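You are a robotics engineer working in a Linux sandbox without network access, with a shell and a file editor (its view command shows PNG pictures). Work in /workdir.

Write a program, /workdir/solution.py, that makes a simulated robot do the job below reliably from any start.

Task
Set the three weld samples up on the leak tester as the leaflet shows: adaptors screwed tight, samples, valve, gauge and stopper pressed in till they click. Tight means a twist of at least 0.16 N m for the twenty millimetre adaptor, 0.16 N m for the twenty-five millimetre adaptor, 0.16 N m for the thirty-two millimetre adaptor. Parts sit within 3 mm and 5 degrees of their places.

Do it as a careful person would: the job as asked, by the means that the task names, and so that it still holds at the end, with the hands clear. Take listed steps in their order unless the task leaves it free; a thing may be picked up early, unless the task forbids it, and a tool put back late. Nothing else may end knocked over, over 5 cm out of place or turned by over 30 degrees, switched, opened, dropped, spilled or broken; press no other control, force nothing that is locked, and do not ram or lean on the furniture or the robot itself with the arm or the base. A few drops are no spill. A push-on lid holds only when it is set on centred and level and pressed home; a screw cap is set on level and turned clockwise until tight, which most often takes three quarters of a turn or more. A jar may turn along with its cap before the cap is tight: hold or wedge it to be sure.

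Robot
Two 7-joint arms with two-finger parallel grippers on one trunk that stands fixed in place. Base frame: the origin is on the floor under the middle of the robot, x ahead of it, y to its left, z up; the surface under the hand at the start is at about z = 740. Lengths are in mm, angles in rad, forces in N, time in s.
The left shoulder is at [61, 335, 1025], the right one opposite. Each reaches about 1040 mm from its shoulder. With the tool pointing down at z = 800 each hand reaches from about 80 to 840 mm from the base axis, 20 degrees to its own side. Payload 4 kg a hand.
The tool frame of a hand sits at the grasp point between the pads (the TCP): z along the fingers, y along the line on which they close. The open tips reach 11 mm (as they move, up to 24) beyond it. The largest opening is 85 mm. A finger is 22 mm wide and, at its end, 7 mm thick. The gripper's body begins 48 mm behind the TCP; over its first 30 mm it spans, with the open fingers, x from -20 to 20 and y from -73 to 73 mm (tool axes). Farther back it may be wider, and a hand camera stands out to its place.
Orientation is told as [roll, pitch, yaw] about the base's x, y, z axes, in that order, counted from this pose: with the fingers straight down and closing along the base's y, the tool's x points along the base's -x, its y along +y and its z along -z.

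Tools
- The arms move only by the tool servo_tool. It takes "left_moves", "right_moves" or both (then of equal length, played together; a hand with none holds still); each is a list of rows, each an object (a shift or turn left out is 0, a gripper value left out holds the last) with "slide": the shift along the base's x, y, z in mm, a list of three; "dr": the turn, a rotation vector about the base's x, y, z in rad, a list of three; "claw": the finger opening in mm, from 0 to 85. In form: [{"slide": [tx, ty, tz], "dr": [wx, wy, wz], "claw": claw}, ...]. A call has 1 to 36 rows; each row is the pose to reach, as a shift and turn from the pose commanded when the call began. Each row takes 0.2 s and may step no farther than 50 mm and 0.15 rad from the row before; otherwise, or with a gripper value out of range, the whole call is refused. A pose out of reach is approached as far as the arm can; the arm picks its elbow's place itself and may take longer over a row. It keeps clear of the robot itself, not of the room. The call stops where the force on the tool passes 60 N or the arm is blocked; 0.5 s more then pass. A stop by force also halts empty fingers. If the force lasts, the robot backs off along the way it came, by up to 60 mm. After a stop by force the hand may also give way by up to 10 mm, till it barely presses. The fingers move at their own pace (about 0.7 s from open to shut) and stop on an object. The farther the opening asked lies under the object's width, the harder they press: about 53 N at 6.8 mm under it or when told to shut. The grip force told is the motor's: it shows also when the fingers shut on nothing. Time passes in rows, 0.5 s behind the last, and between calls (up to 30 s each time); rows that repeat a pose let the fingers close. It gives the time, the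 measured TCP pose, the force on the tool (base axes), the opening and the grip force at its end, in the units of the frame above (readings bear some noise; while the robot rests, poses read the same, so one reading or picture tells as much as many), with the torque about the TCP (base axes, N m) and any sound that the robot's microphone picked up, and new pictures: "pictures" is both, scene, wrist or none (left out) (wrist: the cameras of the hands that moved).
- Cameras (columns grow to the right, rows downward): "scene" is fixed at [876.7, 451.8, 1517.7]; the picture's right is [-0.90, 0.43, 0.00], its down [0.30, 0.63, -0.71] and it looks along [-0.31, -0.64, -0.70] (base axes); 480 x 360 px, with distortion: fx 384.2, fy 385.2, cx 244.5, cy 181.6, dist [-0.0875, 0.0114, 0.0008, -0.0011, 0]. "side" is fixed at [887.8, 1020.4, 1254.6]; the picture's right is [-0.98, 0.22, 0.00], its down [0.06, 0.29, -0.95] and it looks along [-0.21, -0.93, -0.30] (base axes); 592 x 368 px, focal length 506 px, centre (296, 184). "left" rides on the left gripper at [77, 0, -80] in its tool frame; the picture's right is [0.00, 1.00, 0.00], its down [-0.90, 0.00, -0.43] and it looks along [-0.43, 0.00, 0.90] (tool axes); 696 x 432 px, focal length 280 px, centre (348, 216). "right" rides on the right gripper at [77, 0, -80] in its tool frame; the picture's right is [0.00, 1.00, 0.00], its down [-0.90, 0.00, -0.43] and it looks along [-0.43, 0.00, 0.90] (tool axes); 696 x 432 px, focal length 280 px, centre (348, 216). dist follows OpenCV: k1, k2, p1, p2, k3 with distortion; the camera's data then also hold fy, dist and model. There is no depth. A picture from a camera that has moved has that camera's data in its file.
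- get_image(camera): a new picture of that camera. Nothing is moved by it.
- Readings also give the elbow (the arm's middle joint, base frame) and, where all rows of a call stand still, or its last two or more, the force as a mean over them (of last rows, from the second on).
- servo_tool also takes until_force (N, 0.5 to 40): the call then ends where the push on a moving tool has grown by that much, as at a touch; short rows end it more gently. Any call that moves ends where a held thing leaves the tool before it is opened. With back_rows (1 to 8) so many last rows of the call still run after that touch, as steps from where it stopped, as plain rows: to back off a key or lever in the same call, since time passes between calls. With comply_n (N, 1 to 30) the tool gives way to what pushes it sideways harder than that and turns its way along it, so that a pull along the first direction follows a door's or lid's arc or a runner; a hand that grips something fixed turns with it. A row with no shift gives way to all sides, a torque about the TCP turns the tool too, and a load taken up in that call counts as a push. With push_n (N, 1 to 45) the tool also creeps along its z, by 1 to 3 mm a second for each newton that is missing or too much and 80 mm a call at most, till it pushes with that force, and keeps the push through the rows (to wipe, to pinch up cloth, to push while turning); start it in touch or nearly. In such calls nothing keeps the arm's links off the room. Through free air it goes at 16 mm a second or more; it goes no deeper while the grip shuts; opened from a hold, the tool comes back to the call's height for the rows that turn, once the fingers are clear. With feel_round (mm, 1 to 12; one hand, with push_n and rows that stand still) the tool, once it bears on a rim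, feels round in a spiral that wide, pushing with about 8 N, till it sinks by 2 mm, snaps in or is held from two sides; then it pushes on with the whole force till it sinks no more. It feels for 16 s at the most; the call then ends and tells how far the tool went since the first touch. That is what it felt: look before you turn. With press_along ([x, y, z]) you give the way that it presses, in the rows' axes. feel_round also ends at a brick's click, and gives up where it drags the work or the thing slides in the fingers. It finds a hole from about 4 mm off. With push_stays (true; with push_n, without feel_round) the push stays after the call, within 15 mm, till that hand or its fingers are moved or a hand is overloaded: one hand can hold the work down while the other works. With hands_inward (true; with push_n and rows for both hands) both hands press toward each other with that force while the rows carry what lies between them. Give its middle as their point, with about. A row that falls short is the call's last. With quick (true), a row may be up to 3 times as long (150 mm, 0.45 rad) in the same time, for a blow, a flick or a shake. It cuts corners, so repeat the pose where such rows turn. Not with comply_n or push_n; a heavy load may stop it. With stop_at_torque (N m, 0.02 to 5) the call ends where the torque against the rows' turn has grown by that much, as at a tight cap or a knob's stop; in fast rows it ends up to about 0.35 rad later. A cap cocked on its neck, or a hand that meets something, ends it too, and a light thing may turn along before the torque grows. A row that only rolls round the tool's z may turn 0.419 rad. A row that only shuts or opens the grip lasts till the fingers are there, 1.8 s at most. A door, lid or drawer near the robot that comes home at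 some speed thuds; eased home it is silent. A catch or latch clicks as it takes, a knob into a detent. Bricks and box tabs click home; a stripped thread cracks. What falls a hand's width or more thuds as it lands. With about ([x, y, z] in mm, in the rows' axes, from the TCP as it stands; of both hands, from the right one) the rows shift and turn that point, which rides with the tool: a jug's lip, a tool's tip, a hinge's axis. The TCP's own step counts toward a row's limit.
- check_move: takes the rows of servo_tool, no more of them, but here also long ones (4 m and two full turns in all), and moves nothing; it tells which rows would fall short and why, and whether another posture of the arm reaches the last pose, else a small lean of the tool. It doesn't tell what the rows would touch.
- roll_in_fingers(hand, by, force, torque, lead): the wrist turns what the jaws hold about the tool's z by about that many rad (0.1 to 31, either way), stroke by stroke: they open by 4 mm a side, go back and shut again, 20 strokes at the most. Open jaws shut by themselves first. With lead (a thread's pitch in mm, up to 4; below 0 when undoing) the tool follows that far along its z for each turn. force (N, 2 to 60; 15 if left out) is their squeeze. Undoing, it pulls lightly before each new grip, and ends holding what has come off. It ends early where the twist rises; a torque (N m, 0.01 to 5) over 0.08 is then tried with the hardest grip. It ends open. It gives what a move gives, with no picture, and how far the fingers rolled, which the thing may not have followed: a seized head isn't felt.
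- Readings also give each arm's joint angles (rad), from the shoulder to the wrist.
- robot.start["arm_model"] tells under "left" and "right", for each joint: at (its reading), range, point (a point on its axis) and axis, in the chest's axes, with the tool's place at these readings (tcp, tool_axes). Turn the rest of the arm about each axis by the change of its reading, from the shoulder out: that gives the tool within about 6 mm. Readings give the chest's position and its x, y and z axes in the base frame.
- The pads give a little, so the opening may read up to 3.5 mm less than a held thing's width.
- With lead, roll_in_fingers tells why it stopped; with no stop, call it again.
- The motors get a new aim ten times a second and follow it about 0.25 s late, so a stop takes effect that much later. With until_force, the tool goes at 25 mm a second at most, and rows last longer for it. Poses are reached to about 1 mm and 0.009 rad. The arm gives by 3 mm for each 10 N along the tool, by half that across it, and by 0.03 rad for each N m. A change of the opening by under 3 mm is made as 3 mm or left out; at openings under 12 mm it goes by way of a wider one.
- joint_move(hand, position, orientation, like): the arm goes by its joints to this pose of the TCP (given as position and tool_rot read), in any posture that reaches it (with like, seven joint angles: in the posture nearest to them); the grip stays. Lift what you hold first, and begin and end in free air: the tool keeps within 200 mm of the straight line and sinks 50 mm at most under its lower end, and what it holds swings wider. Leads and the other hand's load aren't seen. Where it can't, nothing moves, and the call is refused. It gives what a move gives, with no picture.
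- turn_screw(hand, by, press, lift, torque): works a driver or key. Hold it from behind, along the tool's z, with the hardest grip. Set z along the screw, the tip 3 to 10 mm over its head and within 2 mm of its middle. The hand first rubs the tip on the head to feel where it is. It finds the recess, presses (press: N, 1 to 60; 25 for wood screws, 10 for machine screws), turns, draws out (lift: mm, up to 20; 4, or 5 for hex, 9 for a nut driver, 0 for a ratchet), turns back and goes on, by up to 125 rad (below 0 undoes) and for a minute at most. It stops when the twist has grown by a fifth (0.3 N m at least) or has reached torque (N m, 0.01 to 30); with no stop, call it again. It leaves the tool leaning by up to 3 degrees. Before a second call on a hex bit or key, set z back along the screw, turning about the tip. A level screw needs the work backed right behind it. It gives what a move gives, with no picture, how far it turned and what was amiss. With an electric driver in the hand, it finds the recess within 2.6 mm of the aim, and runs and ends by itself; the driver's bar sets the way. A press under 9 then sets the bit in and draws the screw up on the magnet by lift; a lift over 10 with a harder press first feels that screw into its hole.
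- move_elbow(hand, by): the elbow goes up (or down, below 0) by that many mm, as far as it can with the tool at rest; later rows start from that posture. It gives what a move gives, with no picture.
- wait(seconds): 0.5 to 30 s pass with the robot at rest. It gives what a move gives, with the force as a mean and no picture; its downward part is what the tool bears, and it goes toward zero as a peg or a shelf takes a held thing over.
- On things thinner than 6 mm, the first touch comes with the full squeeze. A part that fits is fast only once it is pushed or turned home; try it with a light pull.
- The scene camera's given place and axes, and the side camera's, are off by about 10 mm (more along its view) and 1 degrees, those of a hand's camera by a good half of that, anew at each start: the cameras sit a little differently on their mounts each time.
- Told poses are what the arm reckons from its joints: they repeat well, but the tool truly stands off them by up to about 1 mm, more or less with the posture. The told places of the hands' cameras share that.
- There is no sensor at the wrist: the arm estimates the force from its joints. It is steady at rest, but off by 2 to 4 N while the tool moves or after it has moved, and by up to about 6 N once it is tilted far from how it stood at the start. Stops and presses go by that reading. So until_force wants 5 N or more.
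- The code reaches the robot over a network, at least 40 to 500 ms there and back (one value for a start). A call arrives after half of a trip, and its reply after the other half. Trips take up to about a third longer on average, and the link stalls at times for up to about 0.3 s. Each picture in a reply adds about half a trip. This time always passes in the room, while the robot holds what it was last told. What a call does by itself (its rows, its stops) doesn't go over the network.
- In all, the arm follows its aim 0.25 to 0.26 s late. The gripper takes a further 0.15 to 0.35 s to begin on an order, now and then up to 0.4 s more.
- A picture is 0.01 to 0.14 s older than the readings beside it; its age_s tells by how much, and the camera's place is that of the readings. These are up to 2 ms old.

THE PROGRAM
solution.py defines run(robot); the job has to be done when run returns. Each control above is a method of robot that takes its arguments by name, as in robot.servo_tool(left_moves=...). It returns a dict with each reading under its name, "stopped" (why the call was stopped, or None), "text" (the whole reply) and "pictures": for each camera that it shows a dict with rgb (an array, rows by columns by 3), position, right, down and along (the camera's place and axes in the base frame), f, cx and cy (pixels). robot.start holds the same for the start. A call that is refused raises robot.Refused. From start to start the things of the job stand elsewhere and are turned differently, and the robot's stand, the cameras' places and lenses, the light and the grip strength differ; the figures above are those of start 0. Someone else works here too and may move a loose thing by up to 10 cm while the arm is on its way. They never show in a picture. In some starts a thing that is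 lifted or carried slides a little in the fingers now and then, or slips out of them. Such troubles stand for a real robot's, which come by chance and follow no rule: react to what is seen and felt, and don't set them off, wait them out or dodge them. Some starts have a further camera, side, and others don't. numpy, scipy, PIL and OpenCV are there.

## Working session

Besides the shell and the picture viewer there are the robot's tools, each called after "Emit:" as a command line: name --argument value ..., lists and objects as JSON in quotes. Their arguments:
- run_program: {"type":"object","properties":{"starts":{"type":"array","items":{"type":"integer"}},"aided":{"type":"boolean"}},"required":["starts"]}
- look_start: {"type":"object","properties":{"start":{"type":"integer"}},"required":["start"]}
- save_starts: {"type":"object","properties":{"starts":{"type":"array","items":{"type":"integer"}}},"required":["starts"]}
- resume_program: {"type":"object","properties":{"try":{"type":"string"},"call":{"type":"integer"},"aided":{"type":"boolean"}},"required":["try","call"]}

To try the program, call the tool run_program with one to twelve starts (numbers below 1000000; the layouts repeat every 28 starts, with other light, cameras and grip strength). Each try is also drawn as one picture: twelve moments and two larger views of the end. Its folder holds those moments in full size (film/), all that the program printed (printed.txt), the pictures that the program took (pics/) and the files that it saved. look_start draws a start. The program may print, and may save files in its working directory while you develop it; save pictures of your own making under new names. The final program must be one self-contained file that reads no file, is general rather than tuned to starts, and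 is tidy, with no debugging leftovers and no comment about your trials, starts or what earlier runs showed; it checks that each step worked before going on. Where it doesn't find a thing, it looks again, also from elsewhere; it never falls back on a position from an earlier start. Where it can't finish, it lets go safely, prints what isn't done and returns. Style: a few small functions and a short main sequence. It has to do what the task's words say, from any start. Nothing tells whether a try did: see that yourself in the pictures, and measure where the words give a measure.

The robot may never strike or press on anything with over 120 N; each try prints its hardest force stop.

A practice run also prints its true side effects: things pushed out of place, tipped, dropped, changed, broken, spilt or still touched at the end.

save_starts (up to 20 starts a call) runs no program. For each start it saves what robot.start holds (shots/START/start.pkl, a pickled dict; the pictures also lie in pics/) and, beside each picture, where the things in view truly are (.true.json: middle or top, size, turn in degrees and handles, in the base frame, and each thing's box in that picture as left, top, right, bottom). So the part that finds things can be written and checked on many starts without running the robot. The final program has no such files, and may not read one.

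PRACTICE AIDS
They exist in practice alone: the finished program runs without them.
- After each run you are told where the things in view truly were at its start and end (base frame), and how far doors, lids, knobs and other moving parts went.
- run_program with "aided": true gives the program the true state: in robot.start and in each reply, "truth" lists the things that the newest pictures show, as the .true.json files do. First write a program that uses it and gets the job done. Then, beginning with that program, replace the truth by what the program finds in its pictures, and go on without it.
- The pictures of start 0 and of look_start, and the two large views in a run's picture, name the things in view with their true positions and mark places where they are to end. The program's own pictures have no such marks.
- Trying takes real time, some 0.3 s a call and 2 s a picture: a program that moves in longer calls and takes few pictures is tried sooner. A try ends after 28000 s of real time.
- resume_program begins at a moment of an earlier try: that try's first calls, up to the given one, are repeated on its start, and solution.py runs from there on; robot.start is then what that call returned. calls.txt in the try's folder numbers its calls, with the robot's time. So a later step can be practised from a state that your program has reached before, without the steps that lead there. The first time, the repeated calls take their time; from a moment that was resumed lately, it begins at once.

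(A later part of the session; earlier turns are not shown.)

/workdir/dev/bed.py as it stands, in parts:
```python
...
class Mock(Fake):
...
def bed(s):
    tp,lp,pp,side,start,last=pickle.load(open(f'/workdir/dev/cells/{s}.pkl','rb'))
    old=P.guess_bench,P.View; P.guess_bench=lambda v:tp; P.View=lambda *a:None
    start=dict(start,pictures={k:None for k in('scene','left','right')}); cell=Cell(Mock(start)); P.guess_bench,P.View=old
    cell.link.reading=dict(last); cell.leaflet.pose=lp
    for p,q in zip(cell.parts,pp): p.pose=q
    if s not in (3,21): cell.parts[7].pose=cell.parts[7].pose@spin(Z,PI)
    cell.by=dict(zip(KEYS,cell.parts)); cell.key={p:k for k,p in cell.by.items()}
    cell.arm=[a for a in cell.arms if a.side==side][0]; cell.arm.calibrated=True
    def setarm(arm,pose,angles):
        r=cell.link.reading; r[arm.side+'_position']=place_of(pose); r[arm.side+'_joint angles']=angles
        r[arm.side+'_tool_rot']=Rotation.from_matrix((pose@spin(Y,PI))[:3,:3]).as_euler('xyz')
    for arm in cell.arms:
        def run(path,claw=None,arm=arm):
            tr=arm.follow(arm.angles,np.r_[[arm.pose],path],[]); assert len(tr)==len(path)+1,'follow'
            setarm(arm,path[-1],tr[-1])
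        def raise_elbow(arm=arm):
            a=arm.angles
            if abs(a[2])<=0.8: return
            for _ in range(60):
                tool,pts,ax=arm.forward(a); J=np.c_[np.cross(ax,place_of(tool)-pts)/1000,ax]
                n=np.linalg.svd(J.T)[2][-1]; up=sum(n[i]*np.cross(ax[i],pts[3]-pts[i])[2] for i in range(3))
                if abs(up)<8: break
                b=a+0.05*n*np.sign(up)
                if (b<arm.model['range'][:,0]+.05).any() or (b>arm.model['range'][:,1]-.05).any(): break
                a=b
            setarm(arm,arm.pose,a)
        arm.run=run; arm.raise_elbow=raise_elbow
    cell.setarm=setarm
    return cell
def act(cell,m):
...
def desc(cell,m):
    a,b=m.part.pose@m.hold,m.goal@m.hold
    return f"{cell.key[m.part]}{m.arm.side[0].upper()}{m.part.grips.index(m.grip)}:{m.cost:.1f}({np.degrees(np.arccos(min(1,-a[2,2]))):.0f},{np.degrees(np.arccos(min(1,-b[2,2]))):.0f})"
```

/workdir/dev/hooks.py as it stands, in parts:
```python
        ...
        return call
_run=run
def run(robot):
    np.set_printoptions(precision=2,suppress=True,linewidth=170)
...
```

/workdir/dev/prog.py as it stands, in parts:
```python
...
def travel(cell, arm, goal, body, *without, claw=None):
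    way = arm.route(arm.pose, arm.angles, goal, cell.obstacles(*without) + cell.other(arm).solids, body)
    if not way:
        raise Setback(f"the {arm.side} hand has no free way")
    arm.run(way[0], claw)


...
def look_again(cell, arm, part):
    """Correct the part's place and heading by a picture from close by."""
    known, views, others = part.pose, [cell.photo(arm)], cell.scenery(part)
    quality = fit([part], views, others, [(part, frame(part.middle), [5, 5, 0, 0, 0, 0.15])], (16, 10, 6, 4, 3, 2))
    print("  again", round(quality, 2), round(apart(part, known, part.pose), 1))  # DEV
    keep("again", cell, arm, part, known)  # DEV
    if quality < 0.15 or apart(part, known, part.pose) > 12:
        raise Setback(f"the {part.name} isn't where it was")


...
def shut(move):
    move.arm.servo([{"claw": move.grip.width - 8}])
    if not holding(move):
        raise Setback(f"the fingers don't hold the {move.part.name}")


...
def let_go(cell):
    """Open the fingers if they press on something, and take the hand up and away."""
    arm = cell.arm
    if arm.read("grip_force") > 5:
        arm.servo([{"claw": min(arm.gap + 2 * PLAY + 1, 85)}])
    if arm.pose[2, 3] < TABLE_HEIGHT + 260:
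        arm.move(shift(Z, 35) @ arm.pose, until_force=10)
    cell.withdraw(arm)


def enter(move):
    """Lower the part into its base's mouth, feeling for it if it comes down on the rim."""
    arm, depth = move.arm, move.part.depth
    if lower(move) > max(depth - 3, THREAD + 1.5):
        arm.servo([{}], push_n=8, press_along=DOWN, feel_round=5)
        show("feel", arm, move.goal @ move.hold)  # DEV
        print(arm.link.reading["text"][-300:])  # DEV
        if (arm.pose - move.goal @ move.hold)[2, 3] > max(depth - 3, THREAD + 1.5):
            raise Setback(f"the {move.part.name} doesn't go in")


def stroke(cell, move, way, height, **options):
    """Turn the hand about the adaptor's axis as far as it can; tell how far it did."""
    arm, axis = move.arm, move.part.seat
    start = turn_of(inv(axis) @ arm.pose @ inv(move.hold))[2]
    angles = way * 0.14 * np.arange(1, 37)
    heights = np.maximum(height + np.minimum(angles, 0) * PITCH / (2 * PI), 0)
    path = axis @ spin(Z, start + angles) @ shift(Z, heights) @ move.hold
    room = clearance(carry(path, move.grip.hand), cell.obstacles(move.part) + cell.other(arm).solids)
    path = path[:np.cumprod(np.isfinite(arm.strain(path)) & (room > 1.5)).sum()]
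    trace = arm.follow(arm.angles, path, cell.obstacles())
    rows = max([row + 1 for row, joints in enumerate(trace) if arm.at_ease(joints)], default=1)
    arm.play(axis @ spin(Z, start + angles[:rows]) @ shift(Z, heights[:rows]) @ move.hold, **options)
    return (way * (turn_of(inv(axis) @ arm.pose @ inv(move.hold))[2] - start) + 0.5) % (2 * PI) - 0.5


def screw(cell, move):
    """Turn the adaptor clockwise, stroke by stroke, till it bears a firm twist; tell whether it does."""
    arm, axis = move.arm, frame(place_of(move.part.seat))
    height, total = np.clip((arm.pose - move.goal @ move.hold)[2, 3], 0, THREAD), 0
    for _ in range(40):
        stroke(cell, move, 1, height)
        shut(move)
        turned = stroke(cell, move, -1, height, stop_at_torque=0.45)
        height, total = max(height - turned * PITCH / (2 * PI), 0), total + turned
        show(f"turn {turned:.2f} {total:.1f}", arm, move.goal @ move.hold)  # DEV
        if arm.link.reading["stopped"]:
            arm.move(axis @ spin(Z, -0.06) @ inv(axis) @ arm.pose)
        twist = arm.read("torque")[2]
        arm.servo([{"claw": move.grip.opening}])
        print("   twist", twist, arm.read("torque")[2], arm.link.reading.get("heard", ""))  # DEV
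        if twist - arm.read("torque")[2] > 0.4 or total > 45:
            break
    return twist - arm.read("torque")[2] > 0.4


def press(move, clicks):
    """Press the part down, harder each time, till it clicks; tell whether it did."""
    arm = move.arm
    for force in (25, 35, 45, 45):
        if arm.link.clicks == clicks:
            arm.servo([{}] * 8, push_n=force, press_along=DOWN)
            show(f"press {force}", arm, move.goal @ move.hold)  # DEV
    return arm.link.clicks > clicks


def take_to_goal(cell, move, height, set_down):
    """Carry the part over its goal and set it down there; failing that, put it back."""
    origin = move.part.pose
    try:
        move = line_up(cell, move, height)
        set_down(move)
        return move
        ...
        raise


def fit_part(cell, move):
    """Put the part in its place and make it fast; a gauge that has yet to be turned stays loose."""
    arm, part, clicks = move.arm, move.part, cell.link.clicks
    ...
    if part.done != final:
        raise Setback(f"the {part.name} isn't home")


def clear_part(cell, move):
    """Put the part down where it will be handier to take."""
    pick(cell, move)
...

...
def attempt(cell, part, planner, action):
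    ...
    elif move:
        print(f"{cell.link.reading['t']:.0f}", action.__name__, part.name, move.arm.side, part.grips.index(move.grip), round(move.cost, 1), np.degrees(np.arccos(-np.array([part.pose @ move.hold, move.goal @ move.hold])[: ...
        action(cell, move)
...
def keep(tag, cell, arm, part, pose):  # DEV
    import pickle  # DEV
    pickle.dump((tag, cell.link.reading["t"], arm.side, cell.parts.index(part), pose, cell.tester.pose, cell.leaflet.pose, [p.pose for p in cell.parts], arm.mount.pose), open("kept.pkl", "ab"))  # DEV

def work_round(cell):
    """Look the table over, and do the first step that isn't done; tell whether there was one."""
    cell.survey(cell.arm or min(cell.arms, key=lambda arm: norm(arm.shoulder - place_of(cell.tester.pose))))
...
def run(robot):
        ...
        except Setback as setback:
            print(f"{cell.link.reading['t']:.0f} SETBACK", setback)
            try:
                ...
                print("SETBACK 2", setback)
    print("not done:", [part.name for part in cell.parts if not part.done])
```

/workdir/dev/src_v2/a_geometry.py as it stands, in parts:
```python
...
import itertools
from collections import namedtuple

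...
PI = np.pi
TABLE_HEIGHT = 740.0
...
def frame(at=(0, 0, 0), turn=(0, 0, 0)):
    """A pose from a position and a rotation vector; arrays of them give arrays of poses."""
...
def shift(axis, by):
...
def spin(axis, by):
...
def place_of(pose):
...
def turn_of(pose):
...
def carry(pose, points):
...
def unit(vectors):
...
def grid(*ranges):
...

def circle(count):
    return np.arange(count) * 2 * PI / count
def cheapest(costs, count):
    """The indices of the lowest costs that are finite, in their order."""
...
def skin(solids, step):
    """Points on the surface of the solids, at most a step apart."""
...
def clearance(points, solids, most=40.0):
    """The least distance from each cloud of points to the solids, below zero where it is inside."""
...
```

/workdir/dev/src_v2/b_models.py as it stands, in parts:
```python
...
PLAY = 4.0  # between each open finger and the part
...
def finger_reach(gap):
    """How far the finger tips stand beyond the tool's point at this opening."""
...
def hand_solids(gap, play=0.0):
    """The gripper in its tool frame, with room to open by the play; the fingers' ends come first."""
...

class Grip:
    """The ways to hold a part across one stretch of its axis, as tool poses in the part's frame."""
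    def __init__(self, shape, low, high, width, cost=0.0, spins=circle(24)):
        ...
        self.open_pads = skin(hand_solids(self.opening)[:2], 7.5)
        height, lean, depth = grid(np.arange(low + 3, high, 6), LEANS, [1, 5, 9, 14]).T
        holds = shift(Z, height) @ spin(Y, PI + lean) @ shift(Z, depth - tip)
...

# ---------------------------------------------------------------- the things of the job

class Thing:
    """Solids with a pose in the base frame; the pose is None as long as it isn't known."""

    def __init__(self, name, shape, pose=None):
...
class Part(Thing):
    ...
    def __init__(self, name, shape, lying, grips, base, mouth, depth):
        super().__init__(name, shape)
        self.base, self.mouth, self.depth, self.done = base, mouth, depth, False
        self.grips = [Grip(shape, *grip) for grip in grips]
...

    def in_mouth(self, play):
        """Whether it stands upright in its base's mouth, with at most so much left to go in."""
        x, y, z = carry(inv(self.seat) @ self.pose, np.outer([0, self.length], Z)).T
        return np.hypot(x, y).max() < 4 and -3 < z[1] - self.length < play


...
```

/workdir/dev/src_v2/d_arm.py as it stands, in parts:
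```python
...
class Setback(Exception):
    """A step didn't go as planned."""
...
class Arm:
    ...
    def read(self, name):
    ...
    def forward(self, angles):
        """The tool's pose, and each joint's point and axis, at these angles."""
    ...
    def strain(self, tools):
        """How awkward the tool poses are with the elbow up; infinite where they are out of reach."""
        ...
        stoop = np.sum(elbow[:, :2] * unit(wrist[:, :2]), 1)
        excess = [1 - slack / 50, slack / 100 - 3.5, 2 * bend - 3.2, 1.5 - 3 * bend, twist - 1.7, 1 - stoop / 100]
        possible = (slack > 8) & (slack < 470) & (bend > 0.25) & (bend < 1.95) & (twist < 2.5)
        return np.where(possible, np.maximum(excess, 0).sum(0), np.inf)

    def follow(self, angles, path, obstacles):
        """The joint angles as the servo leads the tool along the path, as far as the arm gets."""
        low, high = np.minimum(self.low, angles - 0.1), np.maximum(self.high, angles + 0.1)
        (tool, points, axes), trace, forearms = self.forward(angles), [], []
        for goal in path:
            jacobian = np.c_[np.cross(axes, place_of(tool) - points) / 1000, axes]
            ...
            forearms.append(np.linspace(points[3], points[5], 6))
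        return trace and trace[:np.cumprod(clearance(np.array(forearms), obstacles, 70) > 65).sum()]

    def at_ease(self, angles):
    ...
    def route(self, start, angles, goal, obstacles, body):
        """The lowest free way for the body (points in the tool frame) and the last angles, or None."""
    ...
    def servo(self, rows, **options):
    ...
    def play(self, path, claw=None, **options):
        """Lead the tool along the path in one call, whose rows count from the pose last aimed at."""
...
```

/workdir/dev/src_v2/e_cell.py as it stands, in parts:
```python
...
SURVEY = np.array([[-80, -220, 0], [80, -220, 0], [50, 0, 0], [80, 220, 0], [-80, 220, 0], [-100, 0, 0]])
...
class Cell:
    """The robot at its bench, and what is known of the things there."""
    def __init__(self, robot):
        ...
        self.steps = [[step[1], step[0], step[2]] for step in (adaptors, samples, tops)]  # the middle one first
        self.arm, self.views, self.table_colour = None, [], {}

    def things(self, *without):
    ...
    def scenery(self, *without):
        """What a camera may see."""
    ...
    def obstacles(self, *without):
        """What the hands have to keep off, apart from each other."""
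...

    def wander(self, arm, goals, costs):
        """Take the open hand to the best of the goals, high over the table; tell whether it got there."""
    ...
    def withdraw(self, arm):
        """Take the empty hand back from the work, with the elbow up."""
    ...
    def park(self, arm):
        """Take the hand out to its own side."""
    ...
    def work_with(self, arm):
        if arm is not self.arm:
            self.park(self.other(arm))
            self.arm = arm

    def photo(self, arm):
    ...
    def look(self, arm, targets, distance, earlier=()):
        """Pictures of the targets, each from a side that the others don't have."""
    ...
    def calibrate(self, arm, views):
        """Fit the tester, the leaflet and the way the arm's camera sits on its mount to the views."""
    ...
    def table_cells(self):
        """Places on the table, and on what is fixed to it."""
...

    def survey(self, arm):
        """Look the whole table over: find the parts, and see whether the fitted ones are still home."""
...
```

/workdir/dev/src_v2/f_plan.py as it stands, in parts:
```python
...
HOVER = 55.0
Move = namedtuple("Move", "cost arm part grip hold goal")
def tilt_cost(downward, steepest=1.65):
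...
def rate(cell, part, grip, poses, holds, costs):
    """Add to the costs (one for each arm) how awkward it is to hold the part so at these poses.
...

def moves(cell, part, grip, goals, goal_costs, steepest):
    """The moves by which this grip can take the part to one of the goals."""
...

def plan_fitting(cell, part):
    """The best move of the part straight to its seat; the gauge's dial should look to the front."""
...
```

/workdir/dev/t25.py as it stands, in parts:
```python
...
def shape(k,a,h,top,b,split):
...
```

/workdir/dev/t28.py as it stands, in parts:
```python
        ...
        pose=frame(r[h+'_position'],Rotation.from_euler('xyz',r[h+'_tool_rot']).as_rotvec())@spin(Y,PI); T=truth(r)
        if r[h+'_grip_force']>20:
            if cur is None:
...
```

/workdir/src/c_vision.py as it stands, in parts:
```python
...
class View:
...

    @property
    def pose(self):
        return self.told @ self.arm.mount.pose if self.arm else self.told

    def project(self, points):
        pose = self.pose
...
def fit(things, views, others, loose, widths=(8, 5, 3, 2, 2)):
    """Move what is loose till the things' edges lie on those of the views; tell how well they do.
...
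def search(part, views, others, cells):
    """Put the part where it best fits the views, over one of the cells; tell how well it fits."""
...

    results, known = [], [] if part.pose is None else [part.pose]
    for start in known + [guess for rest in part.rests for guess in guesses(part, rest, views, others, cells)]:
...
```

```bash
cd /workdir; cat > dev/ed.py <<'E'
class Ed:
    def __init__(s,p): s.p='/workdir/src/'+p; s.s=open(s.p).read()
    def sub(s,a,b):
        assert s.s.count(a)==1,(s.s.count(a),a); s.s=s.s.replace(a,b); s.save(); return s
    def cut(s,a,z,b):
        i=s.s.index(a); j=s.s.index(z,i+1) if z else len(s.s); s.s=s.s[:i]+b+s.s[j:]; s.save(); return s
    def save(s): open(s.p,'w').write(s.s)
E
cd dev; python3 - <<'E'
from ed import Ed
e=Ed('b_models.py')
e.cut('class Grip:','        height, lean, depth','''class Fingers:
    """Points on the gripper when it is shut to this width, with room to open by the play."""

    def __init__(self, width, play):
        self.width, self.opening, hand = width, width + 2 * play, hand_solids(width, play)
        self.fingers, self.body = skin(hand[:4], 7.5), skin(hand[4:], 22)
        self.hand = np.r_[self.fingers[::3], self.body]
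        self.open_pads = skin(hand_solids(self.opening)[:2], 7.5)


class Grip(Fingers):
    """The ways to hold a part across one stretch of its axis, as tool poses in the part's frame."""

    def __init__(self, shape, low, high, width, cost=0.0, spins=circle(24)):
        super().__init__(width, PLAY)
        self.middle, tip = (low + high) / 2, finger_reach(width)
''')
e.sub('self.base, self.mouth, self.depth, self.done = base, mouth, depth, False','self.base, self.mouth, self.depth, self.done, self.shifts = base, mouth, depth, False, 0')
e.sub('''    def in_mouth(self, play):
        """Whether it stands upright in its base's mouth, with at most so much left to go in."""
        x, y, z = carry(inv(self.seat) @ self.pose, np.outer([0, self.length], Z)).T
        return np.hypot(x, y).max() < 4 and -3 < z[1] - self.length < play
''','''    @property
    def in_mouth(self):
        x, y, z = carry(inv(self.seat) @ self.pose, np.outer([0, self.length], Z)).T
        return np.hypot(x[0], y[0]) < 4 and z[0] < ENTERED and z[1] > 0.9 * self.length
''')
e.sub('''# ---------------------------------------------------------------- the things of the job
''','''# ---------------------------------------------------------------- the things of the job

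ENTERED = 8.0  # a part that is less than this over its seat has passed the rim of its base's mouth

''')
e=Ed('c_vision.py')
e.sub('results, known = [], [] if part.pose is None else [part.pose]','results, known = [], [part.pose] * (part.pose is not None) + ([part.seat] if part.base.done else [])')
e=Ed('d_arm.py')
e.sub('''        excess = [1 - slack / 50, slack / 100 - 3.5, 2 * bend - 3.2, 1.5 - 3 * bend, twist - 1.7, 1 - stoop / 100]
        possible = (slack > 8) & (slack < 470) & (bend > 0.25) & (bend < 1.95) & (twist < 2.5)
''','''        off_trunk = norm((self.shoulder + np.linspace(elbow, wrist, 4))[..., :2], axis=2).min(0)
        excess = [1 - slack / 50, slack / 100 - 3.5, 2 * bend - 3.2, 1.5 - 3 * bend, twist - 1.7,
                  1 - stoop / 100, 4 - off_trunk / 60]
        possible = (slack > 8) & (slack < 470) & (bend > 0.25) & (bend < 1.95) & (twist < 2.5) & (off_trunk > 160)
''')
e.sub('''        (tool, points, axes), trace, forearms = self.forward(angles), [], []
''','''        (tool, points, axes), trace = self.forward(angles), []
        forearms = [np.linspace(points[3], points[5], 6)]
''')
e.sub('''        return trace and trace[:np.cumprod(clearance(np.array(forearms), obstacles, 70) > 65).sum()]
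''','''        room = clearance(np.array(forearms), obstacles, 75)
        return trace[:np.cumprod(room[1:] > room[0] - 10).sum()]
''')
e=Ed('e_cell.py')
e.sub('''        self.arm, self.views, self.table_colour = None, [], {}
''','''        self.arm = min(self.arms, key=lambda arm: norm(arm.shoulder - place_of(self.tester.pose)))
        self.parked, self.views, self.table_colour = None, [], {}
''')
e.sub('''        if arm is not self.arm:
            self.park(self.other(arm))
            self.arm = arm
''','''        if self.parked is not self.other(arm):
            self.park(self.other(arm))
        self.arm, self.parked = arm, self.other(arm)
''')
e.cut('    def survey(self, arm):',None,'''    def confirm(self, part):
        """See whether a fitted part is still home."""
        home = part.pose = frame(place_of(part.seat) - place_of(part.pose)) @ part.pose
        quality = fit([part], self.views, self.scenery(part), [(part, home, [1, 1, 1, 0, 0, 0])], (4, 3, 2))
        print("  seen", part.name, round(quality, 2), place_of(part.pose) - place_of(home))  # DEV
        part.pose, part.done = home, quality > 0.12

    def find(self, parts):
        for part in parts:
            quality = search(part, self.views, self.scenery(part), self.table_cells())
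            print("  found", part.name, round(quality, 2), None if part.pose is None else part.middle)  # DEV
            if quality < 0.18:
                part.pose = None

    def survey(self, arm):
        """Look the whole table over, and again from elsewhere if a part isn't found."""
        self.work_with(arm)
        targets = carry(self.tester.pose, SURVEY)
        self.views = self.look(arm, targets, 420, self.views)
        if len(self.views) < 3:
            raise Setback(f"the {arm.side} hand can't look the table over")
        self.calibrate(arm, self.views)
        for part in itertools.chain(*self.steps):
            if part.done:
                self.confirm(part)
        self.find([part for part in self.parts if not part.done])
        if any(part.pose is None for part in self.parts):
            self.views += self.look(arm, targets, 360, self.views)
            self.find([part for part in self.parts if part.pose is None])


''')
e=Ed('f_plan.py')
e.cut('def moves(','def plan_fitting','''def pair_up(cell, part, grip, goals, holds, costs):
    """The moves that leave the hand free at their goals, of those that do so at their start."""
    index, costs = rate(cell, part, grip, goals, holds, costs + [cell.change_cost(arm) for arm in cell.arms])
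    return [Move(cost, arm, part, grip, holds[row], goals[row])
            for row, both in zip(index, costs) for arm, cost in zip(cell.arms, both) if cost < np.inf]


def moves(cell, part, grip, goals, goal_costs, steepest):
    """The moves by which this grip can take the part to one of the goals."""
    fingers = grip.holds[:, :3, 2]
    placing = goal_costs + tilt_cost(-fingers @ goals[:, 2, :3].T, steepest)
    picking = grip.costs + tilt_cost(-fingers @ part.pose[2, :3], 1.1) + placing.min(1)
    poses = np.broadcast_to(part.pose, grip.holds.shape)
    picks, costs = rate(cell, part, grip, poses, grip.holds, picking[:, None])
    rows, ends = np.nonzero(np.isfinite(placing[picks]))
    extra = placing[picks[rows], ends] - placing.min(1)[picks[rows]]
    return pair_up(cell, part, grip, goals[ends], grip.holds[picks[rows]], costs[rows] + extra[:, None])


def laden(move):
    """Points on the hand and the part that it holds, in the tool frame."""
    return np.r_[move.grip.hand, carry(inv(move.hold), move.part.skin[::7])]


def choose(cell, options):
    """The best of the moves for which the arm has a way, or None."""
    failed = set()
    for move in sorted(options, key=lambda move: move.cost):
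        arm, pick, place = move.arm, move.part.pose @ move.hold, move.goal @ move.hold
        coming, going = ((arm, *np.round(pose[:3] * [2.5, 2.5, 2.5, 0.01]).flat) for pose in (pick, place))
        if coming in failed or going in failed or len(failed) > 40:
            continue
        parked = cell.other(arm).solids if arm is cell.arm else []
        way = arm.route(arm.pose, arm.angles, shift(Z, HOVER) @ pick, cell.obstacles() + parked, move.grip.hand)
        if way and arm.route(pick, way[1], place, cell.obstacles(move.part) + parked, laden(move)):
            return move
        failed.add(going if way else coming)
    return None


def plan(cell, part, goals, goal_costs, steepest=1.65):
    return choose(cell, [move for grip in part.grips for move in moves(cell, part, grip, goals, goal_costs, steepest)])


''')
e.s=e.s.rstrip('\n')+'''


def free_shifts(cell, part):
    """The shifts of the part along the table that run neither into a thing nor toward an edge."""
    shifts = np.multiply.outer(np.arange(0, 65, 5), spin(Z, circle(16))[:, :3, 0])
    room = clearance(carry(frame(shifts) @ part.pose, part.skin[::3]), cell.things(part) + cell.leaflet.solids, 2)
    u, v, _ = carry(inv(cell.tester.pose), part.middle + shifts).transpose(2, 0, 1)
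    inside = np.minimum(np.minimum(u + 225, 385 - abs(v)), 45)
    free = np.cumprod((room > room[0] - 1) & (inside >= inside[0]), 0) > 0
    return shifts[2:][free[2:]]


def handy_shifts(cell, part):
    """The best of the free shifts after which the fingers can get round the part, and their costs."""
    shifts, grip = free_shifts(cell, part), part.grips[0]
    tools = part.pose @ grip.holds
    costs = grip.costs + tilt_cost(-tools[:, 2, 2], 1.0)
    level = np.flatnonzero(np.isfinite(costs) & (abs(tools[:, 2, 1]) < 0.15))
    ends, rows = pairs(range(len(shifts)), level[::len(level) // 80 + 1])
    costs = costs[rows] + norm(shifts[ends], axis=1) / 80
    index, costs = rate(cell, part, grip, frame(shifts[ends]) @ part.pose, grip.holds[rows], costs[:, None])
    best = np.full(len(shifts), np.inf)
    np.minimum.at(best, ends[index], costs.min(1))
    return shifts[cheapest(best, 60)], best[cheapest(best, 60)]


def touches(part, gap):
    """Tool poses with the finger tips on top of the part: flat, or leaning on their lower edge."""
    side, lean = grid(circle(16), np.arange(-4, 5) * 0.225).T
    points, top = carry(part.pose, part.skin), place_of(part.pose @ shift(Z, part.grips[0].middle))
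    top[2] = points[norm((points - top)[:, :2], axis=1) < 26, 2].max()
    return frame(top) @ spin(Z, side) @ spin(Y, PI + lean) @ shift(X, 11 * np.sign(lean)) @ shift(Z, -finger_reach(gap))


def plan_dragging(cell, part):
    """The best drag of the part under the finger tips toward a place where it can be taken.

    As far as a round part rolls, the tips have to go twice as far; they soon run off it."""
    axis, upright = part.pose[:3, 2], abs(part.pose[2, 2]) > 0.7
    tips = Fingers(upright * (2 * part.shape[-1].half[0] - 11), 0)
    tools, (shifts, costs) = touches(part, tips.width), handy_shifts(cell, part)
    across = unit(np.cross(axis, Z)) * (not upright and not isinstance(part, Gauge))
    shifts = shifts / np.maximum(abs(shifts @ across) / 18, 1)[:, None]
    ends, rows = pairs(range(len(shifts)), range(len(tools)))
    rolled = np.outer(shifts[ends] @ across, across)
    holds = inv(part.pose) @ frame(-rolled / 2) @ tools[rows]
    costs = costs[ends] + 3 * tilt_cost(-tools[rows, 2, 2]) + abs(np.sum(rolled * tools[rows, :3, 1], 1)) / 30
    index, costs = rate(cell, part, tips, np.broadcast_to(part.pose, holds.shape), holds, costs[:, None])
    goals = frame((shifts[ends] + rolled)[index]) @ part.pose
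    return choose(cell, pair_up(cell, part, tips, goals, holds[index], costs))


def shut_in(cell, part):
    """Whether the part couldn't be fitted once those of its own step and the steps before are in."""
    poses = [other.pose for other in cell.parts]
    for step in cell.steps:
        for other in step:
            other.pose = other.pose if other is part or other.done else other.seat
        if part in step:
            break
    move = plan_fitting(cell, part)
    for other, pose in zip(cell.parts, poses):
        other.pose = pose
    return move is None


'''; e.save()
e=Ed('e_cell.py')
e.sub('''    def wander(self''','''    def change_cost(self, arm):
        return 0.0 if arm is self.arm else 0.5 if arm.calibrated else 1.0

    def wander(self''')
e=Ed('a_geometry.py')
e.sub('''def circle(count):''','''def pairs(first, second):
    """Each of the first indices with each of the second, as two arrays."""
    return np.array(list(itertools.product(first, second)), int).reshape(-1, 2).T


def circle(count):''')
E
cat > /workdir/src/g_job.py <<'E'
# ---------------------------------------------------------------- handling a part

DOWN = [0.0, 0.0, -1.0]
PITCH, THREAD = 2.0, 6.5  # an adaptor's lead per turn, and how far it travels till it is tight


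def travel(cell, arm, goal, body, *without, claw=None):
    way = arm.route(arm.pose, arm.angles, goal, cell.obstacles(*without) + cell.other(arm).solids, body)
    if not way:
        raise Setback(f"the {arm.side} hand has no free way")
    arm.run(way[0], claw)


def apart(part, one, other):
    return norm(carry(one, part.skin) - carry(other, part.skin), axis=1).max()


def descend(arm, goal):
    """Lower the hand toward the goal till it touches something; tell how far over the goal it stays."""
    for force in (6, 7):
        if arm.pose[2, 3] > goal[2, 3] + 1.5:
            arm.move(goal, until_force=force)
            show("descend", arm, goal)  # DEV
    return arm.pose[2, 3] - goal[2, 3]


def approach(cell, move):
    """Bring the open fingers over the part, and see from there where exactly it is."""
    arm, part, known = move.arm, move.part, move.part.pose
    travel(cell, arm, shift(Z, HOVER) @ known @ move.hold, move.grip.hand, claw=move.grip.opening)
    loose = (part, frame(part.middle), [5, 5, 0, 0, 0, 0.15])
    quality = fit([part], [cell.photo(arm)], cell.scenery(part), [loose], (16, 10, 6, 4, 3, 2))
    print("  again", round(quality, 2), round(apart(part, known, part.pose), 1))  # DEV
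    keep("again", cell, arm, part, known)  # DEV
    if quality < 0.12 or apart(part, known, part.pose) > 12:
        raise Setback(f"the {part.name} isn't where it was")
    arm.move(shift(Z, 35) @ part.pose @ move.hold)


def holding(move):
    return abs(move.arm.gap - move.grip.width) < 4


def shut(move):
    move.arm.servo([{"claw": move.grip.width - 8}])
    if not holding(move):
        raise Setback(f"the fingers don't hold the {move.part.name}")


def pick(cell, move):
    approach(cell, move)
    if descend(move.arm, move.part.pose @ move.hold) > 3:
        raise Setback(f"the fingers met something on their way to the {move.part.name}")
    shut(move)


def seen_hold(cell, move, hold):
    """How the part seems to sit in the fingers, and whether that differs clearly from this hold."""
    arm, part = move.arm, move.part
    views, others = [cell.photo(arm)], cell.scenery(part)
    part.pose = expected = arm.pose @ inv(hold)
    keep("hand", cell, arm, part, expected)  # DEV
    steady = fit([part], views, others, [(part, arm.pose, [0.3, 0.3, 0.3, 0, 0.005, 0])], (3, 2, 2))
    slid = fit([part], views, others, [(part, arm.pose, [3, 0.5, 4, 0, 0.1, 0])], (20, 14, 9, 6, 4, 3, 2))
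    change = inv(arm.pose) @ part.pose @ hold  # DEV
    print("  in hand", round(steady, 2), round(slid, 2), place_of(change), np.degrees(turn_of(change))[1].round(1))  # DEV
    changed = slid > max(1.3 * steady, steady + 0.08) and apart(part, expected, part.pose) > 2
    return inv(part.pose) @ arm.pose, changed


def line_up(cell, move, height):
    """Lift the part to this height over its goal; gives the move with the hold as it then is.

    A picture from so close has a bias, so only the change since the grip is taken from it."""
    before, _ = seen_hold(cell, move, move.hold)
    for _ in range(3):
        travel(cell, move.arm, shift(Z, height) @ move.goal @ move.hold, laden(move), move.part)
        now, changed = seen_hold(cell, move, before)
        if not holding(move):
            break
        if not changed:
            return move
        move, before = move._replace(hold=move.hold @ inv(before) @ now), now
    raise Setback(f"the {move.part.name} slips in the fingers")


def take_to_goal(cell, move, height, set_down):
    """Carry the part over its goal and set it down there; failing that, put it back."""
    arm, origin = move.arm, move.part.pose
    try:
        move = line_up(cell, move, height)
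        set_down(move)
    except Setback:
        move.part.pose = origin
        if holding(move):
            with suppress(Setback):
                travel(cell, arm, shift(Z, 25) @ origin @ move.hold, laden(move), move.part)
            descend(arm, shift(Z, TABLE_HEIGHT - arm.pose[2, 3]) @ arm.pose)
        raise
    move.part.pose = move.goal
    return move


def let_go(cell):
    """Open the fingers if they press on something, and take the hand up and away."""
    arm = cell.arm
    if arm.read("grip_force") > 5:
        arm.servo([{"claw": min(arm.gap + 2 * PLAY + 1, 85)}])
    if arm.pose[2, 3] < TABLE_HEIGHT + 260:
        arm.move(shift(Z, 35) @ arm.pose, until_force=10)
    cell.withdraw(arm)


def enter(move):
    """Lower the part into its base's mouth, feeling for it if it comes down on the rim."""
    arm, goal = move.arm, move.goal @ move.hold
    if descend(arm, goal) > ENTERED:
        arm.servo([{}], push_n=10, press_along=DOWN, feel_round=5)
        show("feel", arm, goal)  # DEV
        if arm.pose[2, 3] - goal[2, 3] > ENTERED:
            raise Setback(f"the {move.part.name} doesn't go in")


def stroke(cell, move, way, height, **options):
    """Turn the hand about the adaptor's axis as far as it can; tell how far it did."""
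    arm, axis = move.arm, move.part.seat
    start = turn_of(inv(axis) @ arm.pose @ inv(move.hold))[2]
    angles = way * 0.14 * np.arange(1, 37)
    heights = np.maximum(height + np.minimum(angles, 0) * PITCH / (2 * PI), 0)
    path = axis @ spin(Z, start + angles) @ shift(Z, heights) @ move.hold
    room = clearance(carry(path, move.grip.hand), cell.obstacles(move.part) + cell.other(arm).solids)
    free = path[:np.cumprod(np.isfinite(arm.strain(path)) & (room > 1.5)).sum()]
    trace = arm.follow(arm.angles, free, cell.obstacles())
    arm.play(path[:max([row + 1 for row, joints in enumerate(trace) if arm.at_ease(joints)], default=1)], **options)
    return (way * (turn_of(inv(axis) @ arm.pose @ inv(move.hold))[2] - start) + 0.5) % (2 * PI) - 0.5


def tighten(move, idle):
    """Twist on by a little, harder each time, till the torque is well over the idle reading."""
    arm, axis = move.arm, move.part.seat
    for angle in (0.06, 0.09, 0.12):
        arm.move(axis @ spin(Z, -angle) @ inv(axis) @ arm.pose)
        if arm.read("torque")[2] - idle > 0.6:
            break


def screw(cell, move):
    """Turn the adaptor clockwise, stroke by stroke, till it bears a firm twist; tell whether it does."""
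    arm, total = move.arm, 0
    height = np.clip((arm.pose - move.goal @ move.hold)[2, 3], 0, THREAD)
    for _ in range(25):
        stroke(cell, move, 1, height)
        shut(move)
        idle, turned = arm.read("torque")[2], stroke(cell, move, -1, height, stop_at_torque=0.45)
        height, total = max(height - turned * PITCH / (2 * PI), 0), total + turned
        show(f"turn {turned:.2f} {total:.1f}", arm, move.goal @ move.hold)  # DEV
        stopped = arm.link.reading["stopped"]
        if stopped:
            tighten(move, idle)
        twist = arm.read("torque")[2]
        arm.servo([{"claw": move.grip.opening}])
        if stopped: print("   twist", idle, twist, arm.read("torque")[2], arm.link.reading.get("heard", ""))  # DEV
        if stopped and twist - arm.read("torque")[2] > 0.3:
            return True
        if total > 45:
            break
    return False


def press(move, clicks):
    """Press the part down, harder each time, till it clicks, and ease off; tell whether it did."""
    arm = move.arm
    for force in (25, 35, 45, 45):
        if arm.link.clicks == clicks:
            arm.servo([{}] * 8, push_n=force, press_along=DOWN)
            show(f"press {force}", arm, move.goal @ move.hold)  # DEV
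    if arm.link.clicks == clicks:
        arm.servo([{"slide": [0, 0, -depth]} for depth in (2, 4, 6, 7, 7)])
        show("shove", arm, move.goal @ move.hold)  # DEV
    arm.servo([{}] * 8, push_n=2, press_along=DOWN)
    show("eased", arm, move.goal @ move.hold)  # DEV
    return arm.link.clicks > clicks


def fit_part(cell, move):
    """Put the part in its place and make it fast; a gauge that has yet to be turned stays loose."""
    part, clicks = move.part, cell.link.clicks
    pick(cell, move)
    if not part.in_mouth or isinstance(part, Gauge):
        move = take_to_goal(cell, move, part.depth + 14, enter)
    if not isinstance(part, Gauge) or move.goal[:3, 0] @ cell.tester.pose[:3, 0] < -0.99:
        part.done = screw(cell, move) if isinstance(part, Adaptor) else press(move, clicks)
        if not part.done:
            raise Setback(f"the {part.name} isn't home")
        part.pose = move.goal
    let_go(cell)


def clear_part(cell, move):
    """Put the part down where it will be handier to take."""
    pick(cell, move)
    take_to_goal(cell, move, 20, lambda move: descend(move.arm, shift(Z, -3) @ move.goal @ move.hold))
    let_go(cell)


def drag_part(cell, move):
    """Drag the part along under the finger tips, and see where it has got to."""
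    arm, part, way = move.arm, move.part, place_of(move.goal) - place_of(move.part.pose)
    approach(cell, move)
    descend(arm, shift(Z, -4) @ part.pose @ move.hold)
    arm.servo([{}] * 3, push_n=6, press_along=DOWN)
    rows = [{"slide": (share * way).tolist()} for share in np.linspace(0, 1, int(norm(way) / 3) + 1)]
    arm.servo(rows, push_n=6, press_along=DOWN)
    show(f"dragged {way}", arm, move.goal @ move.hold)  # DEV
    arm.move(shift(Z, 20) @ arm.pose)
    let_go(cell)
    cell.survey(arm)


# ---------------------------------------------------------------- the job

def attempt(cell, part, planner, action):
    """Do with the part what the planner finds, or change to the arm that it needs; tell whether either."""
    move = part.pose is not None and planner(cell, part)
    if move and move.arm is not cell.arm:
        cell.work_with(move.arm)
        if not move.arm.calibrated:
            cell.survey(move.arm)
    elif move:
        print(f"{cell.link.reading['t']:.0f}", action.__name__, part.name, move.arm.side, move.grip.width, round(move.cost, 1), np.degrees(np.arccos(-np.array([part.pose @ move.hold, move.goal @ move.hold])[:, 2, 2].clip(-1, 1))).round())  # DEV
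        action(cell, move)
    return bool(move)


def shift_part(cell, part):
    """Take the part to a handier place, or else drag it; tell whether there was a way."""
    part.shifts += 1
    return part.shifts <= 10 and (attempt(cell, part, plan_clearing, clear_part)
                                  or attempt(cell, part, plan_dragging, drag_part))


def make_room(cell):
    """Bring out the parts that the standing samples would shut in."""
    for part in cell.steps[1] + cell.steps[2]:
        while not part.done and part.pose is not None and shut_in(cell, part):
            if not shift_part(cell, part):
                break


def do_step(cell, step):
    for _ in range(25):
        waiting = [part for part in step if not part.done and part.base.done]
        if not waiting:
            return
        if not (any(attempt(cell, part, plan_fitting, fit_part) for part in waiting)
                or any(shift_part(cell, part) for part in waiting)):
            break
    raise Setback("found no way to take the " + " or the ".join(part.name for part in waiting))


def work_round(cell):
    """Look the table over, and do the first step that isn't done; tell whether there was one."""
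    lost = cell.views and any(part.pose is None for part in cell.parts)
    cell.survey(cell.other(cell.arm) if lost else cell.arm)
    for step in cell.steps:
        if not all(part.done for part in step):
            if step is cell.steps[1]:
                make_room(cell)
            do_step(cell, step)
            return True
    return False


def show(tag, arm, goal=None):  # DEV
    r = arm.link.reading  # DEV
    print(" ", tag, r["t"], place_of(arm.pose) - (0 if goal is None else place_of(goal)), "F", arm.read("force"), "T", arm.read("torque")[2], "gap", arm.gap, r[arm.side + "_grip_force"], (r["stopped"] or "")[17:50], r.get("heard", ""))  # DEV


def keep(tag, cell, arm, part, pose):  # DEV
    import pickle  # DEV
    pickle.dump((tag, cell.link.reading["t"], arm.side, cell.parts.index(part), pose, cell.tester.pose, cell.leaflet.pose, [p.pose for p in cell.parts], arm.mount.pose), open("kept.pkl", "ab"))  # DEV


def run(robot):
    cell = Cell(robot)
    for _ in range(12):
        try:
            if not work_round(cell):
                break
        except Setback as setback:
            print(f"{cell.link.reading['t']:.0f} SETBACK", setback)  # DEV
            with suppress(Setback):
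                let_go(cell)
    print("not done:", [part.name for part in cell.parts if not part.done])
E
cd /workdir; sed -i 's/^from collections import namedtuple/from collections import namedtuple\nfrom contextlib import suppress/' src/a_geometry.py
python3 - <<'E'
p='/workdir/dev/hooks.py'; s=open(p).read()
s=s.replace("_run=run\n","""import builtins as _b
_out=open('dev.txt','w')
def print(*a):
    _b.print(*a,file=_out,flush=True)
    if any(w in str(a) for w in ('SETBACK','not done','NO WAY','real ')): _b.print(*a)
_run=run
""")
open(p,'w').write(s)
p='/workdir/dev/bed.py'; s=open(p).read()
s=s.replace("cell.arm.calibrated=True","cell.arm.calibrated=True; cell.parked=cell.other(cell.arm)")
s=s.replace("{m.part.grips.index(m.grip)}","{m.part.grips.index(m.grip) if m.grip in m.part.grips else ''}")
open(p,'w').write(s)
E
cat > dev/t18.py <<'E'
from bed import *
import warnings; warnings.simplefilter("ignore")
P.print=lambda *a:None
for s in ([int(x) for x in sys.argv[1].split(',') if x] if ',' in sys.argv[1] else range(28)[int(sys.argv[1])::2]):
    cell=bed(s); out=f'{s:2d}'; t=time.time()
    def survey(arm): arm.calibrated=True
    cell.survey=survey; ww=cell.work_with
    def work_with(arm):
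        global out
        if arm is cell.arm: return
        try: ww(arm)
        except Setback:
            out+=f' NOPARK{cell.arm.angles}'; sg=np.sign(cell.arm.shoulder[1]); cell.setarm(cell.arm,frame([270,1.3*cell.arm.shoulder[1],1090],PI*Y),np.array([-.18*sg,-.19,.22*sg,1.88,0,1.45,1.5])); cell.parked=cell.arm; cell.arm=arm
        out+=' |'
    cell.work_with=work_with
    def fit_part(cell,m):
        global out; out+=' '+desc(cell,m); act(cell,m); m.part.done=not isinstance(m.part,Gauge) or m.goal[:3,0]@cell.tester.pose[:3,0]<-0.99
    def clear_part(cell,m):
        global out; out+=' CLR-'+desc(cell,m); act(cell,m)
    def drag_part(cell,m):
        global out; p=m.part; way=place_of(m.goal)-place_of(p.pose); home=p.pose
        out+=' DRAG-'+desc(cell,m)+str((way@cell.tester.pose[:3,:2]).round().astype(int)); act(cell,m)
        ac=unit(np.cross(home[:3,2],Z))*(abs(home[2,2])<.7 and not isinstance(p,Gauge)); p.pose=frame(0.85*(way-ac*(way@ac)/2))@home
    P.fit_part,P.clear_part,P.drag_part=fit_part,clear_part,drag_part
    for step in cell.steps:
        try:
            if step is cell.steps[1]: make_room(cell); out+=' ;'
            do_step(cell,step)
        except Setback as e:
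            todo=[p for p in step if not p.done]; out+=' STUCK:'+','.join(cell.key[p] for p in todo)
            pickle.dump(([p.pose for p in cell.parts],cell.link.reading,cell.arm.side),open(f'cells/stuck{s}.pkl','wb'))
            for p in todo: p.pose=p.seat; p.done=True
    print(out,f'{(time.time()-t):.0f}s',flush=True)
E
sh dev/build.sh; time sh dev/all.sh t18.py | sed -E 's/ (a|s)[0-9]+[LR][0-9]:[0-1]\.[0-9]\([0-9,]+\)/ ./g'
```

```text
1394 dev/prog.py
 0 . . STUCK:a32 CLR-gauR0:2.3(9,9) ; | . | . s20R0:3.1(18,75) gauR0:1.8(36,60) | valL1:2.0(29,60) | stoR1:1.1(16,16) 5s
 1 . . . DRAG-gauR:2.7(0,0)[-55   0] DRAG-gauR:1.4(0,0)[-46  19] CLR-valR0:2.7(15,15) ; | . | . . gauR0:1.8(36,60) valR1:1.8(14,75) stoR1:0.8(0,0) 5s
 2 . . . DRAG-valR:2.0(13,13)[19 32] CLR-valR1:2.1(16,16) ; | . . . | gauR0:3.0(6,90) valR1:1.8(14,75) stoR1:1.3(16,16) 5s
 3 . . . DRAG-s32L:0.9(13,13)[-39  19] DRAG-s20L:2.8(26,26)[-36  -2] CLR-gauL2:2.7(24,24) ; . . s20L0:2.1(18,75) gauL0:2.4(36,60) | valR1:2.5(14,75) stoR1:0.8(0,0) 5s
 4 . . . DRAG-s25R:1.3(13,13)[-3 20] DRAG-gauR:1.8(0,0)[50  0] DRAG-valR:0.8(0,0)[-2 30] ; | . . s20L0:2.5(18,75) | gauR0:3.5(6,90) valR1:2.6(15,90) stoR1:0.8(0,0) 4s
 5 . . . DRAG-s32L:3.8(52,52)[-30  21] DRAG-s32L:3.1(52,52)[-33  14] DRAG-gauL:1.7(0,0)[-25  25] CLR-gauL0:3.1(24,24) CLR-valL0:2.4(14,14) ; . s32L0:2.2(38,50) . | gauR0:1.9(36,60) | valL1:1.7(29,60) stoL1:1.1(16,16) 6s
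 6 . . . ; s25R0:2.9(18,75) . s20R0:3.7(18,75) gauR0:3.9(6,90) valR1:3.3(1,90) stoR1:1.0(0,0) 3s
 7 . . . | CLR-s20L0:4.3(38,38) ; . . . | gauR0:1.8(21,75) valR1:2.8(1,90) stoR1:0.8(0,0) 5s
 8 . . . CLR-s32L0:1.7(10,10) ; . . s20L0:2.3(5,90) gauL0:4.1(6,90) gauL1:0.4(16,16) valL1:2.1(1,90) stoL1:1.1(16,16) 4s
 9 . . . CLR-gauL2:2.4(21,21) CLR-valL0:4.7(31,31) ; . . . gauL0:3.5(21,75) gauL1:0.3(0,0) valL1:1.7(29,60) stoL1:2.2(16,16) 4s
10 . . . ; . . . | gauR0:3.6(36,60) gauR1:0.3(0,0) | valL1:1.8(14,75) stoL1:1.5(16,16) 5s
11 . . CLR-a25L0:3.1(60,60) . DRAG-s32L:2.9(13,13)[35 18] CLR-s32L1:4.0(25,25) DRAG-s20L:1.3(13,13)[20 -1] ; . . s20L0:2.1(16,90) gauL0:3.0(36,60) valL1:2.1(1,90) stoL1:1.1(16,16) 5s
12 . . . DRAG-gauR:0.9(0,0)[ 14 -14] ; . | . . | gauR0:2.3(6,90) valR1:2.5(1,90) stoR1:1.1(8,8) 4s
13 . . . CLR-gauL2:3.3(10,9) CLR-gauL0:2.3(6,6) ; . . s20L0:2.2(18,75) | gauR0:2.3(56,40) | valL1:2.3(14,75) | stoR1:0.8(0,0) 6s
14 . . . CLR-valL0:4.1(20,20) ; . . s20L0:2.6(18,75) gauL0:5.1(6,90) gauL1:0.3(0,0) valL1:1.7(29,60) stoL1:1.4(16,16) 5s
15 . . . | CLR-s25L0:3.3(24,24) ; . s32L0:2.2(38,50) . | gauR0:4.2(21,75) | valL1:2.2(1,90) stoL1:1.1(16,16) 6s
16 . . . CLR-gauL2:2.5(9,9) ; . . . gauL0:3.6(36,60) gauL1:0.3(0,0) valL1:1.8(39,50) stoL1:0.8(0,0) 4s
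17 . . . DRAG-s32L:1.0(0,0)[-5 60] | CLR-gauR2:5.3(24,24) ; | s25L0:2.0(16,90) . . gauL0:3.3(56,40) stoL1:0.8(0,0) CLR-valL1:2.5(29,29) valL1:1.7(29,60) 9s
18 . . . CLR-valL0:2.7(20,20) ; s25L0:2.1(16,90) . s20L0:2.9(18,75) | gauR0:1.8(21,75) valR1:2.3(14,75) stoR1:1.6(16,16) 3s
19 . . . DRAG-s20L:1.1(0,0)[55 -3] DRAG-gauL:1.4(0,0)[-25  25] CLR-gauL0:1.9(9,9) CLR-valL0:2.2(1,1) ; . . . gauL0:3.4(36,60) gauL1:0.3(0,0) valL1:1.7(29,60) stoL1:0.8(0,0) 6s
20 . . . | CLR-gauL2:3.7(24,24) ; | . . | . gauL0:3.9(36,60) gauL1:0.3(0,0) | valR1:2.1(49,40) stoR1:1.1(16,16) 7s
21 . . . CLR-gauL0:3.0(21,21) CLR-valL0:2.4(1,1) ; s25L0:2.2(18,75) . s20L0:3.5(16,90) gauL0:3.5(36,60) gauL1:0.3(0,0) valL1:1.7(29,60) stoL1:1.8(16,16) 4s
22 . . . | CLR-s32L0:1.3(20,20) | CLR-gauR2:2.8(9,9) CLR-valR0:2.0(14,14) ; . . s20R0:2.0(35,50) gauR0:1.8(36,60) valR1:2.1(1,90) stoR1:1.1(16,16) 7s
23 . . . DRAG-valL:1.0(0,0)[  2 -36] ; . s32L0:2.2(18,75) . | gauR0:3.1(6,90) | valL1:2.1(14,75) stoL1:0.8(0,0) 3s
24 . . . CLR-s20L1:3.9(35,35) CLR-gauL2:2.5(21,21) DRAG-valL:2.3(13,13)[ 35 -10] ; . . . gauL0:3.5(36,60) gauL1:0.3(0,0) valL1:3.0(15,90) stoL1:0.8(0,0) 6s
25 . . . CLR-s32L0:2.1(20,20) ; s25L0:2.2(18,75) . . gauL0:3.7(6,90) gauL1:0.3(8,8) valL1:2.0(14,75) | stoR1:1.5(8,8) 4s
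26 . . . CLR-valL0:1.3(1,1) ; . . STUCK:s32 | gauR0:2.1(21,75) | valL1:1.7(29,60) stoL1:0.9(0,0) 4s
27 . . DRAG-a25L:0.9(13,13)[ 8 18] . CLR-gauL2:2.6(6,6) CLR-valL0:2.7(16,16) ; . . . gauL0:3.5(36,60) gauL1:0.3(0,0) valL1:2.0(49,40) stoL1:1.4(16,16) 6s
real	1m18.680s
user	2m21.249s
sys	0m4.536s
```

```bash
cd /workdir/dev; cat > t30.py <<'E'
from bed import *
import warnings; warnings.simplefilter('ignore')
s=int(sys.argv[1]); cell=bed(s); p=cell.by[sys.argv[2]]
for k in sys.argv[3:]: cell.by[k].pose=cell.by[k].seat
sh,c=handy_shifts(cell,p); print(len(free_shifts(cell,p)),len(sh),(sh@cell.tester.pose[:3,:2])[:5].round().tolist(),c[:5])
up=abs(p.pose[2,2])>.7; tips=Fingers(up*(2*p.shape[-1].half[0]-11),0); tools=touches(p,tips.width); ob=cell.obstacles(p)
for a in cell.arms:
    st=a.strain(tools); ok=np.isfinite(st)
    for t,x in zip(tools[ok],st[ok]): print(a.side,t[:3,2]@cell.tester.pose[:3,:3],round(t[2,0],1),round(x,1),clearance(carry(t[None],tips.fingers),ob),clearance(carry(t[None],tips.body),ob),bool(a.route(a.pose,a.angles,shift(Z,55)@t,cell.obstacles(),tips.hand)))
E
python3 t30.py 0 a32; python3 t30.py 26 s32 a32 a25 a20
```

```text
176 0 [] []
right [ 0.55  0.56 -0.62] -0.8 0.5 [27.43] [-6.13] True
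right [-0.    0.78 -0.62] -0.8 0.8 [32.] [-12.92] False
right [ 0.55  0.56 -0.62] 0.8 0.5 [27.43] [-6.13] True
right [-0.    0.78 -0.62] 0.8 0.8 [32.] [-12.6] False
82 0 [] []
left [ 0.44  0.44 -0.78] -0.6 0.5 [40.] [40.] True
left [ 0.31  0.31 -0.9 ] -0.4 0.4 [40.] [40.] False
left [ 0.3   0.72 -0.62] -0.8 0.0 [40.] [24.53] True
left [ 0.24  0.58 -0.78] -0.6 0.0 [40.] [40.] True
left [ 0.17  0.4  -0.9 ] -0.4 0.8 [40.] [40.] True
left [-0.    0.78 -0.62] -0.8 0.4 [40.] [24.53] True
left [-0.    0.62 -0.78] -0.6 0.8 [40.] [40.] True
left [ 0.62  0.   -0.78] 0.6 0.2 [40.] [40.] True
left [ 0.78  0.   -0.62] 0.8 0.0 [40.] [40.] True
left [ 0.4   0.17 -0.9 ] 0.4 0.5 [40.] [40.] True
left [ 0.58  0.24 -0.78] 0.6 0.1 [40.] [40.] True
left [ 0.72  0.3  -0.62] 0.8 0.5 [40.] [40.] False
left [ 0.31  0.31 -0.9 ] 0.4 0.4 [40.] [40.] True
left [ 0.44  0.44 -0.78] 0.6 0.5 [40.] [40.] True
left [ 0.17  0.4  -0.9 ] 0.4 0.8 [40.] [40.] True
left [ 0.24  0.58 -0.78] 0.6 0.0 [40.] [40.] True
left [ 0.3   0.72 -0.62] 0.8 0.0 [40.] [40.] True
left [-0.    0.62 -0.78] 0.6 0.8 [40.] [40.] True
left [-0.    0.78 -0.62] 0.8 0.4 [40.] [40.] True
left [ 0.78  0.   -0.62] -0.8 0.0 [40.] [40.] True
left [ 0.62  0.   -0.78] -0.6 0.2 [40.] [40.] True
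left [ 0.72  0.3  -0.62] -0.8 0.5 [40.] [24.53] True
left [ 0.58  0.24 -0.78] -0.6 0.1 [40.] [40.] True
left [ 0.4   0.17 -0.9 ] -0.4 0.5 [40.] [40.] True
```

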